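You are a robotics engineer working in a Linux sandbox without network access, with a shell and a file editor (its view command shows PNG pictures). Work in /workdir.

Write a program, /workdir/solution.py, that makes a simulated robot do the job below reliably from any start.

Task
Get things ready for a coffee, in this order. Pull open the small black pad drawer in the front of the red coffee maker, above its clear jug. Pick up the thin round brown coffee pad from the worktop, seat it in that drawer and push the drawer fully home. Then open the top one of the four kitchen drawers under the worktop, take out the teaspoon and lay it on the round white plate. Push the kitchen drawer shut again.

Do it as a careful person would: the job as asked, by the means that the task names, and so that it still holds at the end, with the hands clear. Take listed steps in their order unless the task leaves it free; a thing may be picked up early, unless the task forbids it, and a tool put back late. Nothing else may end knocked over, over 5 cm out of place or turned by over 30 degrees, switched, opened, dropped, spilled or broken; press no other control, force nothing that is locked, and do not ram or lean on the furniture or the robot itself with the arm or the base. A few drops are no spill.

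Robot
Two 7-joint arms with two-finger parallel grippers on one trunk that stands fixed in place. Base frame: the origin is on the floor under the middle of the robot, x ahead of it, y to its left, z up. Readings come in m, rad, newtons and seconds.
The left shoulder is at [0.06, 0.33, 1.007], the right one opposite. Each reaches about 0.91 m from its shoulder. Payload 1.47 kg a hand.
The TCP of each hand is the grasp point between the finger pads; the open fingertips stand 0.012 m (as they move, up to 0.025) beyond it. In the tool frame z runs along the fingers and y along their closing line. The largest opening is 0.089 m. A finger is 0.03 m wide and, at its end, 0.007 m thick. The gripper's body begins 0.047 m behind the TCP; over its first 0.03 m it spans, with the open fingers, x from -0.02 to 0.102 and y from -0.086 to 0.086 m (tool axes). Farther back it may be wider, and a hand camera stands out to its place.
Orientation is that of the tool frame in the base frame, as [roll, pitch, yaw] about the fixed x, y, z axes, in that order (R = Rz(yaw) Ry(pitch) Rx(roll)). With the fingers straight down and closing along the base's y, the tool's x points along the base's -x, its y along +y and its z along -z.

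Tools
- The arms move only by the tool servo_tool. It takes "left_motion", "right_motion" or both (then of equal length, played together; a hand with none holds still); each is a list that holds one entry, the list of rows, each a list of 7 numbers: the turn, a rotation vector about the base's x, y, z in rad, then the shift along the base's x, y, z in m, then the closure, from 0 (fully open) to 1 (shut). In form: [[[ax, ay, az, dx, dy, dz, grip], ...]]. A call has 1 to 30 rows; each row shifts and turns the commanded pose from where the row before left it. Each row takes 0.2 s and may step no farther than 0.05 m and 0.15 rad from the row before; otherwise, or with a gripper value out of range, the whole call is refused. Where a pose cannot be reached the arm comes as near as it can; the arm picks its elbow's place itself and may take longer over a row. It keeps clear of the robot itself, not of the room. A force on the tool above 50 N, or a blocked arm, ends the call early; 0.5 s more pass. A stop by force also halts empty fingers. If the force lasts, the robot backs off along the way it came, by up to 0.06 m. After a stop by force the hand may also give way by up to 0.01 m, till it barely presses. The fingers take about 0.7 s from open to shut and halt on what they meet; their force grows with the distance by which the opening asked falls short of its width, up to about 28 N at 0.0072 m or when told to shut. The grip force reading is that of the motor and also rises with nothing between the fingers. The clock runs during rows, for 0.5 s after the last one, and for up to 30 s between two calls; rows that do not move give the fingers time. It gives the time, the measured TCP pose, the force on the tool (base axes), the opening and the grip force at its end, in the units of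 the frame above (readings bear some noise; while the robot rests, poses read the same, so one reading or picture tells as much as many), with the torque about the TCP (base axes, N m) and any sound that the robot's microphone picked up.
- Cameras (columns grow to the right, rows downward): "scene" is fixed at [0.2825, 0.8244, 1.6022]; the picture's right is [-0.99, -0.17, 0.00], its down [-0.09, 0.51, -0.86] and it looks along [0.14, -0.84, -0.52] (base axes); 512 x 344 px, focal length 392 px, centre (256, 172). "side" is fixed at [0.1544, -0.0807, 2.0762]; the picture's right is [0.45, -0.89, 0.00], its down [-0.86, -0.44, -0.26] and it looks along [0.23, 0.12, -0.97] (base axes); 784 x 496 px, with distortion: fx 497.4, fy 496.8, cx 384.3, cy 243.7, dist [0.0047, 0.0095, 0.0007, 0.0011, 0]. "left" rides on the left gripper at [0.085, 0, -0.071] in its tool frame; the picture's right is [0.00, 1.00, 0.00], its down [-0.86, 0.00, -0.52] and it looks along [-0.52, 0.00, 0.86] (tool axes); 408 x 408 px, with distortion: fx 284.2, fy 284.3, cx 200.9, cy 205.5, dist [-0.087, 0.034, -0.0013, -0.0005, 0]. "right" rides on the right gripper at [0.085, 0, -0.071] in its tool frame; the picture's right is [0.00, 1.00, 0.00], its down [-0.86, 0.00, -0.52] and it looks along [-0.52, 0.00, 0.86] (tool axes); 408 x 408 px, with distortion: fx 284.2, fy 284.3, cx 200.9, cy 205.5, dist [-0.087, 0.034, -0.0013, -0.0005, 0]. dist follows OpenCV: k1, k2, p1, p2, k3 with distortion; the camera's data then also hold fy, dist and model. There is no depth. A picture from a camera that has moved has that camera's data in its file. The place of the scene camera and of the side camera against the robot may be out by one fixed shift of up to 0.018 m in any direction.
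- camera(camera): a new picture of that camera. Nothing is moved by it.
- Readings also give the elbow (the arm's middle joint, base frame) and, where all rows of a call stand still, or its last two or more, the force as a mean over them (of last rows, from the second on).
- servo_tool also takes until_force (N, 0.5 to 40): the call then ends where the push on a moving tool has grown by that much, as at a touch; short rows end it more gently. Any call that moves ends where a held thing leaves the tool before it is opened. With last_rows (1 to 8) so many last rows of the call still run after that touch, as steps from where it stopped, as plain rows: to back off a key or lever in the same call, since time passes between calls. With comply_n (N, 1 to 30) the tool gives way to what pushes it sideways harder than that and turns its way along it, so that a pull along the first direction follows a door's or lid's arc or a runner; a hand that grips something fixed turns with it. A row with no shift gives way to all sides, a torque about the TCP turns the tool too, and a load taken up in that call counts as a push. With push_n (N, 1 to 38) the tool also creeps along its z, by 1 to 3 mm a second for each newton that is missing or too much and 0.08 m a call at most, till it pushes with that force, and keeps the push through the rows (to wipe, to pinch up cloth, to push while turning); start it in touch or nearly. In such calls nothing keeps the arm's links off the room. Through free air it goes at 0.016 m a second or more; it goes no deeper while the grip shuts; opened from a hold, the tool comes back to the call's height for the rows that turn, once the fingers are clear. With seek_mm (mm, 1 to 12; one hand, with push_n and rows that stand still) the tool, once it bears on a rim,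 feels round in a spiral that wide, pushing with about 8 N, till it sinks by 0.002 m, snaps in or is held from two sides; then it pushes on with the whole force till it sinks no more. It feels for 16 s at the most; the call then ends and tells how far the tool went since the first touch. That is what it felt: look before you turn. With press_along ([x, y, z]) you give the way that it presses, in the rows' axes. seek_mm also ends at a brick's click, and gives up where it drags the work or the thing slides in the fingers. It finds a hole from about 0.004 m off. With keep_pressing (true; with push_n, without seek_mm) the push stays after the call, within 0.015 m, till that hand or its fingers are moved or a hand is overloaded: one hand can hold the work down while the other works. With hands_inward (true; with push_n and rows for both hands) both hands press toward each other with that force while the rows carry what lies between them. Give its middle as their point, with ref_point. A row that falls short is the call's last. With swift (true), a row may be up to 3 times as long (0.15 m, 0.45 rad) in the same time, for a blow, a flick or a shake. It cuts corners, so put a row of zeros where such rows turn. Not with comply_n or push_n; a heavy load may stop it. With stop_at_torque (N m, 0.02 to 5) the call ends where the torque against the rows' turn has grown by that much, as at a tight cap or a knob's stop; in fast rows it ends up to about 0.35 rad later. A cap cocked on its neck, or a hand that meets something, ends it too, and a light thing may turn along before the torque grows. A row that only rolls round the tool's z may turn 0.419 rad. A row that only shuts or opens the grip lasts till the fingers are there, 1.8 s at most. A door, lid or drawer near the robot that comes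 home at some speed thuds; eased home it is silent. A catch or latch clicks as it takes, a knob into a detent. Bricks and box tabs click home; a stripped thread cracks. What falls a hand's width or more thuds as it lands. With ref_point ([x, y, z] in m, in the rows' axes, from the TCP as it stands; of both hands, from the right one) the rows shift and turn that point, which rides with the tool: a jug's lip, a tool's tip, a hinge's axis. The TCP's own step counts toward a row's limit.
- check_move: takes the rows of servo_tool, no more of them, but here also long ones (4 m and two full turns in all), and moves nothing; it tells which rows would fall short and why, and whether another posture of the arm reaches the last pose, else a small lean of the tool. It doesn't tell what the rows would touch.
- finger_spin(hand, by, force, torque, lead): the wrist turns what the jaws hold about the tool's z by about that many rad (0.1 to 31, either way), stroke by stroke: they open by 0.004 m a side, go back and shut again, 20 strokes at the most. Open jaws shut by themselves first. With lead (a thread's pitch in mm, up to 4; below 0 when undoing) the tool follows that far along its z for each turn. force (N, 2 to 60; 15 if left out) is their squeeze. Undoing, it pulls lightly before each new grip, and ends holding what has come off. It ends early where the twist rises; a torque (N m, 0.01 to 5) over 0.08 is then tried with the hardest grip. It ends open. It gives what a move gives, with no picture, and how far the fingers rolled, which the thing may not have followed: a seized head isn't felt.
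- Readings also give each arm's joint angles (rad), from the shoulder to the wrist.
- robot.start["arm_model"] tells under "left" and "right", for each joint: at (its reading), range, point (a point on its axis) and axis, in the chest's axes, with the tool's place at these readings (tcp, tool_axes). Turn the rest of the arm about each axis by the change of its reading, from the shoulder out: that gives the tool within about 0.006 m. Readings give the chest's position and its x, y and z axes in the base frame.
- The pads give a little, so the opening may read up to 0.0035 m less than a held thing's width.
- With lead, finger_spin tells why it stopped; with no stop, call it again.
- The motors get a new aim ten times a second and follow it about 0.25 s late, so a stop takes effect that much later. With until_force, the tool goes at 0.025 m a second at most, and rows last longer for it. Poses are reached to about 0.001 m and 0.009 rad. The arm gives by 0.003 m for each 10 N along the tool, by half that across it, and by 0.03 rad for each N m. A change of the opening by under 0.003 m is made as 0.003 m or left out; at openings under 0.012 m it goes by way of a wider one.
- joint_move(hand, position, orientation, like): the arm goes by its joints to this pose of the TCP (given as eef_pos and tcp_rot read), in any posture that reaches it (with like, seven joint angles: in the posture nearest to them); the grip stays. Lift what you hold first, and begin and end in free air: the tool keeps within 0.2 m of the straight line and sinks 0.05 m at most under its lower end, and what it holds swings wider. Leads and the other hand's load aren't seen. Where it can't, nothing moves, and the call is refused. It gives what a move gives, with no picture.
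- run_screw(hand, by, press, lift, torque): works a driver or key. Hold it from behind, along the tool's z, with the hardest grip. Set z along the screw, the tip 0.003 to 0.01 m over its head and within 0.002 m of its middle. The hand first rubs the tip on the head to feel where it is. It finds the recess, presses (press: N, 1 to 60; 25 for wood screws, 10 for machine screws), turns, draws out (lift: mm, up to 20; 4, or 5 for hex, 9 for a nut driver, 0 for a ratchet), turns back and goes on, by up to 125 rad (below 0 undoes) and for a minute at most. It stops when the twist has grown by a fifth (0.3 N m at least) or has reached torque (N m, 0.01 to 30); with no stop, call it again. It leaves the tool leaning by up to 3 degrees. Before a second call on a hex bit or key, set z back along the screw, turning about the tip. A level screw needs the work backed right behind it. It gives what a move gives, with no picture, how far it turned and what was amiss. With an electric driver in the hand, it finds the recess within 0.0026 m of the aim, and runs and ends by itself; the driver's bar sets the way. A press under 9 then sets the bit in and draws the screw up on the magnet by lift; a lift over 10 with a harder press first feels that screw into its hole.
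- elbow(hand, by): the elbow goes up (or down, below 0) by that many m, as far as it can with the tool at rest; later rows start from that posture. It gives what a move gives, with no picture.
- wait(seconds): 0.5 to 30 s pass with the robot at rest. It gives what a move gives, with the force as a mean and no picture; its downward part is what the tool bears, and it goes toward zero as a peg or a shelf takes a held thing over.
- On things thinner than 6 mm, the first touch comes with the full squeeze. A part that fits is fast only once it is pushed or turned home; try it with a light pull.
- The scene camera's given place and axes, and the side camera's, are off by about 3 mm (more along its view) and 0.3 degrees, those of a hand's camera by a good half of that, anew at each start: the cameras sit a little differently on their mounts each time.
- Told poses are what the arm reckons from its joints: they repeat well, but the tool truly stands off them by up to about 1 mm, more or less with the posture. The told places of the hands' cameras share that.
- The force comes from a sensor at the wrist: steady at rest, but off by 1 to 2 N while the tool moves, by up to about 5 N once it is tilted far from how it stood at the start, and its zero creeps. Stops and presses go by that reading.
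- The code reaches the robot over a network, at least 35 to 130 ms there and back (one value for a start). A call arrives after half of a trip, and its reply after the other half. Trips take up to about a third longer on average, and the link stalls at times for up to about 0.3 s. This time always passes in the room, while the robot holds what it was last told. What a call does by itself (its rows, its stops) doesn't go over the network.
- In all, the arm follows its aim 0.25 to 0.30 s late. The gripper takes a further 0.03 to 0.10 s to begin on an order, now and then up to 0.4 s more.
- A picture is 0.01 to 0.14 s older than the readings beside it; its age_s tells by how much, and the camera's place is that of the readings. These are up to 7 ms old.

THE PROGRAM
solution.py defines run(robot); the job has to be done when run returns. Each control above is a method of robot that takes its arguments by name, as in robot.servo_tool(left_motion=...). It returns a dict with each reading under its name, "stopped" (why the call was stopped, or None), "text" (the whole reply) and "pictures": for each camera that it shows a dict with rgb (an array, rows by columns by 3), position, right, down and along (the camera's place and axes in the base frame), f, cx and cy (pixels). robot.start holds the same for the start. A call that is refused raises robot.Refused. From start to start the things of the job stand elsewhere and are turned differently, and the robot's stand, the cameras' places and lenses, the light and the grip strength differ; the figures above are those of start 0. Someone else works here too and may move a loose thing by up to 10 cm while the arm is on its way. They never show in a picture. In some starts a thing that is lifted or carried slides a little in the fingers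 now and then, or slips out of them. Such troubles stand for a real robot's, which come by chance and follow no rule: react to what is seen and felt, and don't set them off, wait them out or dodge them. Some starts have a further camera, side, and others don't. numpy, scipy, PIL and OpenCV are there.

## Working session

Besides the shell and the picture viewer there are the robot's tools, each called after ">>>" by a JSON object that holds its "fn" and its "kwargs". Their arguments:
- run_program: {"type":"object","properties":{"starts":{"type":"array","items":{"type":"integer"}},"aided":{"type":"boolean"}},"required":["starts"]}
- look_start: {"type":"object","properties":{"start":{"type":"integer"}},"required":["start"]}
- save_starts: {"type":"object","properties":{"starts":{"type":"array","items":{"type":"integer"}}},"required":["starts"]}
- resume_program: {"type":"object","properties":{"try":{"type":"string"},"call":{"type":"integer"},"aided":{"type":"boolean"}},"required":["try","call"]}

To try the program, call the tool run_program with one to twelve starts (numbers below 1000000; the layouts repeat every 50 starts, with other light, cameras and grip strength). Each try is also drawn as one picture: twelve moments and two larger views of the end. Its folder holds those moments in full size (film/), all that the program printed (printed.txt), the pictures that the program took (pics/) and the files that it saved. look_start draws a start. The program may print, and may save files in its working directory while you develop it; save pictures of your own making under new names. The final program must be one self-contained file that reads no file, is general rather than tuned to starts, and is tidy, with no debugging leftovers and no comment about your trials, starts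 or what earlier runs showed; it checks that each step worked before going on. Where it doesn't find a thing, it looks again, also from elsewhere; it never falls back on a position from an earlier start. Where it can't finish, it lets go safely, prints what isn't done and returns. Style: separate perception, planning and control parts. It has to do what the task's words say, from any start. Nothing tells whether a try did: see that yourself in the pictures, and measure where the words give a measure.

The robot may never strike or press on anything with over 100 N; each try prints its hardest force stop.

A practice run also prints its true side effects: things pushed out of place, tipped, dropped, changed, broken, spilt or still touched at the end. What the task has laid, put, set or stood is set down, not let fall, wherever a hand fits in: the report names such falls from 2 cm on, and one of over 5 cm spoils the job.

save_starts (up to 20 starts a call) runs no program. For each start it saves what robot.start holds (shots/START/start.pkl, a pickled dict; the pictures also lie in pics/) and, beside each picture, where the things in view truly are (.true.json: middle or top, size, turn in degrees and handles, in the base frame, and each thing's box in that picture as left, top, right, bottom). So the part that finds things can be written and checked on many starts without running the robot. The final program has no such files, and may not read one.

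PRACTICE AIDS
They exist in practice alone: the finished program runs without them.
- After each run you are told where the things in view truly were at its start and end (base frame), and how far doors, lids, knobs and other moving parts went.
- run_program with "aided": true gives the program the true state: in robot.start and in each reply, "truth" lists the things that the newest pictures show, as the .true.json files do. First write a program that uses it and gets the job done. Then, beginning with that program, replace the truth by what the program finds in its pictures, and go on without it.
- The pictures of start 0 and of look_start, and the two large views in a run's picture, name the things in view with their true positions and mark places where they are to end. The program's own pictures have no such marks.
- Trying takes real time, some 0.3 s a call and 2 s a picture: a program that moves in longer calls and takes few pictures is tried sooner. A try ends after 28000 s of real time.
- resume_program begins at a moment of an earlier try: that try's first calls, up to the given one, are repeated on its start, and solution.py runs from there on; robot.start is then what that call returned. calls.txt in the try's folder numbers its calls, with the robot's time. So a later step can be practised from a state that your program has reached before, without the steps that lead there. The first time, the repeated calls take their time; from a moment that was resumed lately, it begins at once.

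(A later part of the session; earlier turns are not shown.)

```bash
cd /workdir; cp -r src old/src_038; awk 'length>120{print FILENAME":"FNR": "$0}' src/*.py; cat dev/ed.py; cat dev/hooks2.py | head -80; grep -n "wrapped" -r dev/*.py | head; python3 -m pyflakes solution.py 2>&1 | head
```

```text
src/b_shapes.py:31: HANDLE_LINE = np.array([(0.034, 0.0745, 0), (0.027, 0.0745, 0), (0.02, 0.0745, 0), (0.0137, 0.073, 0), (0.0068, 0.067, 0)]
src/b_shapes.py:55: SPOON_OUTLINE = np.array([(-0.066, 0, 0.01), (-0.02, 0, 0.01), (0.047, 0.012, 0.01), (0.047, -0.012, 0.01), (0.066, 0, 0.01)])
src/b_shapes.py:110:     camera = [(0.094, 0.0, -0.086, 0.016), (0.07, 0.0, -0.105, 0.009), (0.054, 0.0, -0.116, 0.009), (0.038, 0.0, -0.126, 0.008)]
src/c_perception.py:51:         values = cv2.remap(image.astype(np.float32, copy=False), pixels, None, cv2.INTER_LINEAR, borderMode=cv2.BORDER_REPLICATE)
src/c_perception.py:88:             yield ((blur(one * other, 4.0) / np.sqrt(blur(one ** 2, 4.0) * blur(other ** 2, 4.0) + 1e-3)) * seen * first.open)[::3, ::3]
src/c_perception.py:94:     height = np.average(heights, weights=np.maximum(support - 0.6 * support[level], 0) * (np.abs(heights - heights[level]) < 0.02))
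src/c_perception.py:99:         points.append(first.on_level(3 * np.argwhere(level_here)[:, ::-1], height) if level_here.any() else np.zeros((0, 3)))
src/c_perception.py:154:     (left, inner_left, inner_right, right), seen = view.read(image, np.array([lines + share * offsets for share in (-1.5, -0.6, 0.6, 1.5)]))
src/c_perception.py:168:     scores = [handle_contrast(view, image, lines).mean(1).reshape(4, -1).max(0) for view, image in zip(views, handle_images(views))]
src/c_perception.py:178:         return sum(handle_contrast(view, image, handle.to_base(HANDLE_LINE + np.asarray(offsets)[..., None, :])) for view, image in zip(views, images))
src/c_perception.py:227:         frame = moved(climb(lambda offsets: np.clip(falls(offsets), -0.2, 1).sum(), np.full(len(freedom), 0.002 * spread))[0])
src/c_perception.py:248:         cover = sum(np.mean((red - 0.5) * seen, axis=1) for red, seen in (view.read(image > 0.5, points) for view, image in zip(views, images)))
src/c_perception.py:250:             fits.append(fit_outline(views, images, MAKER_BODIES, Frame(places[cover.argmax()], heading), FREE[[0, 1, 3]], (6, 3)))
src/c_perception.py:261:     return np.clip(1.7 - 2.2 * np.exp(view.colour.max(axis=2) - np.median(view.brightness)), 0, 1) * (red_image(view) < 0.2)
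src/c_perception.py:296:     fall = sum(cv2.filter2D(slope, -1, ring * offset / lengths, borderType=cv2.BORDER_CONSTANT) for slope, offset in zip(slopes, offsets))
src/c_perception.py:302:     warmth, redness, brightness = (blur(image, 0.7) - np.median(image) for image in (view.warmth, view.redness, view.brightness))
src/c_perception.py:313:     return fit_outline([view], [image], [PAD_BODY], Frame(middle - PAD_THICKNESS / 2 * UP, 0.0), SLIDING, (2, 1))[0].origin
src/c_perception.py:341:     seen = ndimage.binary_erosion(in_sight(view, points, screens) & ~itself & (worktop.to_local(points)[..., 0] > 0.015), iterations=2)
src/c_perception.py:343:     lines, _ = ndimage.label((np.abs(ndimage.gaussian_filter(edges, 3)) > 0.2) & (np.abs(edges) > 0.45), np.ones((3, 3)))
src/c_perception.py:389:         onward = np.maximum(*(mean_under(lengthwise, (np.abs(y) < 0.004) & (np.abs(x - end) < 0.01)) for end in (-0.087, 0.087)))
src/d_planning.py:120:             steps = 1 + int(max(np.linalg.norm(shifts, axis=1).max() / 0.025, np.linalg.norm(twists, axis=1).max() / 0.1))
src/d_scene.py:48:         return [Box(self.drawer(), *part) for part in (DRAWER_BAR, *DRAWER_WALLS)] + [Box(self.drawer(), *DRAWER_BOTTOM, FINGER_BALLS)]
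src/d_scene.py:127:     return [Option(hand, [Pose(shoulder + 0.3 * towards(side * rad(swing)) + 0.26 * UP, tool_axes(side * rad(swing), 0, rad(roll)))],
src/d_scene.py:148:     hidden = [np.any([screen.hides(place.to_base(eye), points, 0.01) for screen in screens], axis=0).sum() for eye in eyes]
src/d_scene.py:157:         first, last = (tips_at(scene.maker.to_base(tips - (out, 0, 0)), tool_axes(scene.maker.heading, lean, roll), TAB_WIDTH)
src/d_scene.py:188:     for swing, roll, lean, tip in product(rad(np.arange(-90, 91, 22.5)), rad([0, 180]), rad([25, 35, 45, 55]), rad([0, 12])):
src/d_scene.py:189:         hold, low = (pad_hold(point, basket.heading + swing, lean - tip, roll) for point in (pad, basket.to_base(corner + 0.06 * UP)))
src/d_scene.py:200:     """The nearest place on the worktop that the pad can slide to and has room round it, or as good a one as there is."""
src/d_scene.py:207:     worth = room[-1] - 0.2 * np.linalg.norm(places - pad, axis=1) - (room[:-1].min(0) < min(room[0, 0], PAD_RADIUS + 0.005))
src/d_scene.py:217:         first, last = (tips_at(point + ahead + (PAD_THICKNESS + lowest_corner(axes, 0)) * UP, axes, 0.0) for point in (pad, goal))
src/d_scene.py:218:         options.append(Option(hand, [first.shifted(0.05 * UP), first, last, last.shifted(0.04 * UP)], 0.0, abs(swing) + lean))
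src/d_spoon.py:41:         around = np.pad(costs[index - 1], ((6, 6), (1, 1)), constant_values=np.inf)[cell[0]:cell[0] + 13, cell[1]:cell[1] + 3]
src/d_spoon.py:74:                                                         rad(np.arange(-16, 17, 8)), rad([0, 180]), rad(np.arange(-24, 25, 12)))]
src/e_control.py:202:         for option, posture in self.planner.ranked(options, obstacles or self.scene.obstacles(), self.arms.joints())[:12]:
src/f_scout.py:37:                 views.append(self.mover.view(kitchen.to_base((0.08, y, 0)), kitchen.to_base([(-0.22, y, 0.4), (-0.28, y, 0.33)])))
src/f_scout.py:42:         """Try the place where a thing was last seen, then those that spot(views) gives, till confirm(place) finds it."""
src/f_scout.py:88:             view = self.look(maker, (-0.1, 0, BASKET_FLOOR), (-0.245, aside, 0.38), (-0.3, aside, 0.36), (-0.36, aside, 0.34))
src/f_scout.py:104:             views.append(self.look(place, (0, 0, 0), *clear_eyes(place, place.to_base(PAD_BODY), self.scene.screens(place.origin))))
src/f_scout.py:108:         pad = self.seek("coffee pad", lambda wide: (find_pad(view, kitchen, self.WORKTOP, 0.55) for view in wide), confirm)
src/f_scout.py:122:         middle = self.seek("plate", lambda wide: (find_plate(view, self.scene.kitchen, self.WORKTOP, 0.55) for view in wide), confirm)
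src/f_scout.py:125:         return find_spoon([views[-1].within(plate.to_base(PLATE_BODY * (0.95, 0.95, 1)))], plate, around(0.15), [], self.SURE)
src/f_scout.py:161:         """Frames at which the spoon may lie: where it is expected, on the drawer's floor, and on its way to the plate."""
src/f_scout.py:168:                 views = [self.look(floor, (middle, y, 0), (front, y, height), (front + 0.05, y, height)) for y in (-0.11, 0.11)]
src/g_job.py:108:         """Feel for the worktop beside the pad, and shut the fingers a little above it; tells whether they hold the pad."""
src/g_job.py:179:         return self.scene.handle is not None and self.scene.drawer_out > min(self.scene.drawer_room(), WIDE_OPEN) - 0.015
src/g_job.py:216:         self.slide_drawer(rim_options if end > RIM_FREE - 0.01 else handle_options, end, partial(self.arms.jog, shift=shift))
src/g_job.py:300:     print("Not done: " + "; ".join(undone) + "." if undone else "The pad is in the coffee maker and the teaspoon is on the plate.")
def edit(p,*pairs):
    p='/workdir/'+p; s=open(p).read()
    for a,b in zip(pairs[::2],pairs[1::2]):
        assert s.count(a)==1,(p,a,s.count(a)); s=s.replace(a,b)
    open(p,'w').write(s)
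# ---- development hooks
import pickle, time, sys, traceback
TRUTH=dict(); COUNT=[0]; JOB=[None]; SAVE=[True]
def log(*a):
    with open('log.txt','a') as f: print(*a,file=f)
def _caller():
    f=sys._getframe(2); names=[]
    while f and len(names)<12:
        names.append(f.f_code.co_name); f=f.f_back
    for n in names:
        if n not in('view','look','confirm','<listcomp>','seek','view_from','places','_w','<lambda>','<genexpr>'): return n.replace('_','')
    return 'x'
def _view(self,camera):
    rep=self.robot.camera(camera=camera); p=rep['pictures'][camera]
    for x in rep.get('truth',[]): TRUTH[x['name']]=x
    COUNT[0]+=1
    v=self.seen(camera,p); q=dict(p); q['rgb']=cv2.imencode('.png',p['rgb'])[1]; name='%02d_%s.pkl'%(COUNT[0],_caller())
    pickle.dump((q,list(TRUTH.values()),{k:v for k,v in self.readings.items() if k not in('pictures','arm_model','text','truth')},camera,[x['name'] for x in rep.get('truth',[])]),open(name,'wb'))
    log('   view',name,camera); return v
Arms.view=_view
def _wrap(cls,name,after):
    f=getattr(cls,name)
    def _w(self,*a,**k):
        try: r=f(self,*a,**k)
        except Trouble as e:
            log('  !',name,e); raise
        try: after(self,r,*a,**k)
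        except Exception as e: log('  (hook',name,repr(e),')')
        return r
    setattr(cls,name,_w)
mm=lambda v: np.round(1000*np.asarray(v,float)).astype(int).tolist()
def _play(self,r,hand,rows,**k):
    l=self.readings; who=sys._getframe(2).f_code.co_name
    fr=sys._getframe(2)
    while fr.f_code.co_name in ("line","_iline","_w"): fr=fr.f_back
    who=fr.f_code.co_name
    if who=='go' and not l['stopped']: return
    snd=[x for x in l.get('text','').split('\n') if any(w in x.lower() for w in('sound','heard','click','thud'))]
    st=l['stopped'] or ''
    log('    ',who,hand[0],'t',l['t'],'p',mm(l[hand+'_eef_pos']),'F',l[hand+'_ft_force'],'w',l[hand+'_width'],'FELT' if 'as much as was asked' in st else st[:110],*snd)
_wrap(Arms,'play',_play)
def _true_maker():
    b=TRUTH['coffee maker pad drawer']; return Frame(np.array(b['handles'][0]),bearing(-np.array(b['axis']))).moved((0.073+b['now'],0,-0.185)),b['now']
def _maker(self,r):
    m,now=_true_maker(); s=self.scene
    log('  MAKER err',mm(m.to_local(s.maker.origin)),round(np.degrees(wrapped(s.maker.heading-m.heading)),1),'out',mm(s.basket_out),'true',mm(now),'pad',None if r is None else mm(s.basket().to_local(r)), 'truepad',mm(m.moved((-now,0,BASKET_FLOOR)).to_local(TRUTH['coffee pad']['centre'])),TRUTH['coffee pad']['tilt'])
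_wrap(Scout,'maker',_maker); _wrap(Scout,'basket',_maker)
_wrap(Scout,'pad',lambda s,r: log('  PAD err',mm(r[0]-TRUTH['coffee pad']['centre']),'at',mm(s.scene.kitchen.to_local(r[0]))))
_wrap(Scout,'pad_ahead',lambda s,r,*a: log('  PADAHEAD err',None if r is None else mm(r-TRUTH['coffee pad']['centre'])))
_wrap(Scout,'plate',lambda s,r: log('  PLATE err',mm(s.scene.plate-TRUTH['plate 2h']['top']),r and mm(r.origin-s.scene.plate)))
_wrap(Scout,'plate_below',lambda s,r,*a: log('  PLATEBELOW err',mm(r-TRUTH['plate 2h']['top']),TRUTH['teaspoon']['tilt']))
def _handle(self,r):
    d=TRUTH['top cooker side unit drawer']; h=Frame(np.array(d['handles'][0]),bearing(-np.array(d['axis']))); s=self.scene
    log('  HANDLE err',mm(h.to_local(s.drawer().origin)),round(np.degrees(wrapped(s.handle.heading-h.heading)),1),'out',mm(s.drawer_out),'true',mm(d['now']),'room',mm(s.drawer_room()))
_wrap(Scout,'handle',_handle); _wrap(Scout,'drawer',_handle)
def spoon_text(sc):
    t=TRUTH['teaspoon']; return f"spoon {mm(sc.handle.to_local(t['centre']))} yaw {round(np.degrees(wrapped(rad(t['yaw'])-sc.handle.heading)))} tilt {t['tilt']}"
def _spoon(self,r,*a):
    t=TRUTH['teaspoon']; T=Frame(np.array(t['centre']),rad(t['yaw']))
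    log('  SPOON err',None if r is None else (mm(T.to_local(r.origin)),round(np.degrees(wrapped(r.heading-T.heading)))),spoon_text(self.scene),'out',mm(self.scene.drawer_out))
_wrap(Scout,'spoon_near',_spoon)
def _begin(self,o,options,*a):
    if o is None: log('  NOPLAN',sys._getframe(2).f_code.co_name,len(options))
    elif o.width==PAD_OPENING: log('  PLAN',o.hand,'pad',round(o.penalty,2))
    elif 'hold' in o.notes: log('  PLAN',o.hand,type(o.notes['hold']).__name__,np.round(o.notes['hold'],3).tolist(),round(float(o.penalty),2),'free',mm(hand_clearance(stacked(o.notes['way']),hand_balls(SPOON_OPENING),self.scene.obstacles()).min()),'cpu',round(time.process_time()-T0[0]))
_wrap(Mover,'begin',_begin)
_wrap(Job,'slide_pad',lambda s,r,pad,goal: log('  SLIDEPAD',mm(s.scene.kitchen.to_local(pad)),mm(goal-pad)))
_find_spoon=find_spoon
def find_spoon(views,support,spans,screens,least):
    m=max([(match_spoon(v,support,spans,screens) or (0,))[0] for v in views]); log('    score',round(float(m),2),'least',least)
    return _find_spoon(views,support,spans,screens,least)
_wrap(Job,'jog_spoon',lambda s,r,shift: log('  JOG',mm(shift),'out',mm(s.scene.drawer_out)))
_achieve=Job.achieve; T0=[0]
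def _a(self,step):
    n=[0]
    def act():
        n[0]+=1; log('STEP',step.words,n[0],'t',self.arms.readings['t']); step.act()
    def check():
        r=step.check(); log('CHECK',r); return r
    return _achieve(self,Step(step.words,act,check,step.attempts))
dev/e7.py:64:        loc=sc.handle.to_local(t['centre']); print('SPOON shut',np.round(loc[:2]+[TRUTH['top cooker side unit drawer']['now'],0],3),'yaw',round(np.degrees(wrapped(rad(t['yaw'])-K.heading))),'out',round(d,3),'x now',round(loc[0],3))
dev/hooks.py:35:    t=TRUTH['teaspoon']; return f"spoon {np.round(sc.handle.to_local(t['centre']),3)} yaw {round(np.degrees(wrapped(rad(t['yaw'])-sc.handle.heading)))} tilt {t['tilt']}"
dev/hooks2.py:46:    log('  MAKER err',mm(m.to_local(s.maker.origin)),round(np.degrees(wrapped(s.maker.heading-m.heading)),1),'out',mm(s.basket_out),'true',mm(now),'pad',None if r is None else mm(s.basket().to_local(r)), 'truepad',mm(m.moved((-now,0,BASKET_FLOOR)).to_local(TRUTH['coffee pad']['centre'])),TRUTH['coffee pad']['tilt'])
dev/hooks2.py:54:    log('  HANDLE err',mm(h.to_local(s.drawer().origin)),round(np.degrees(wrapped(s.handle.heading-h.heading)),1),'out',mm(s.drawer_out),'true',mm(d['now']),'room',mm(s.drawer_room()))
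dev/hooks2.py:57:    t=TRUTH['teaspoon']; return f"spoon {mm(sc.handle.to_local(t['centre']))} yaw {round(np.degrees(wrapped(rad(t['yaw'])-sc.handle.heading)))} tilt {t['tilt']}"
dev/hooks2.py:60:    log('  SPOON err',None if r is None else (mm(T.to_local(r.origin)),round(np.degrees(wrapped(r.heading-T.heading)))),spoon_text(self.scene),'out',mm(self.scene.drawer_out))
dev/m2.py:38:    return (round(float(r[0]),2),*np.round(1000*T.to_local(r[1].origin))[:2].astype(int).tolist(),round(np.degrees(wrapped(r[1].heading-T.heading))))
dev/sp.py:10:def txt(sc,s): return f"({mm(sc.handle.to_local(s.origin)[:2])},{round(np.degrees(wrapped(s.heading-sc.handle.heading)))})"
python3.13: No module named pyflakes
```

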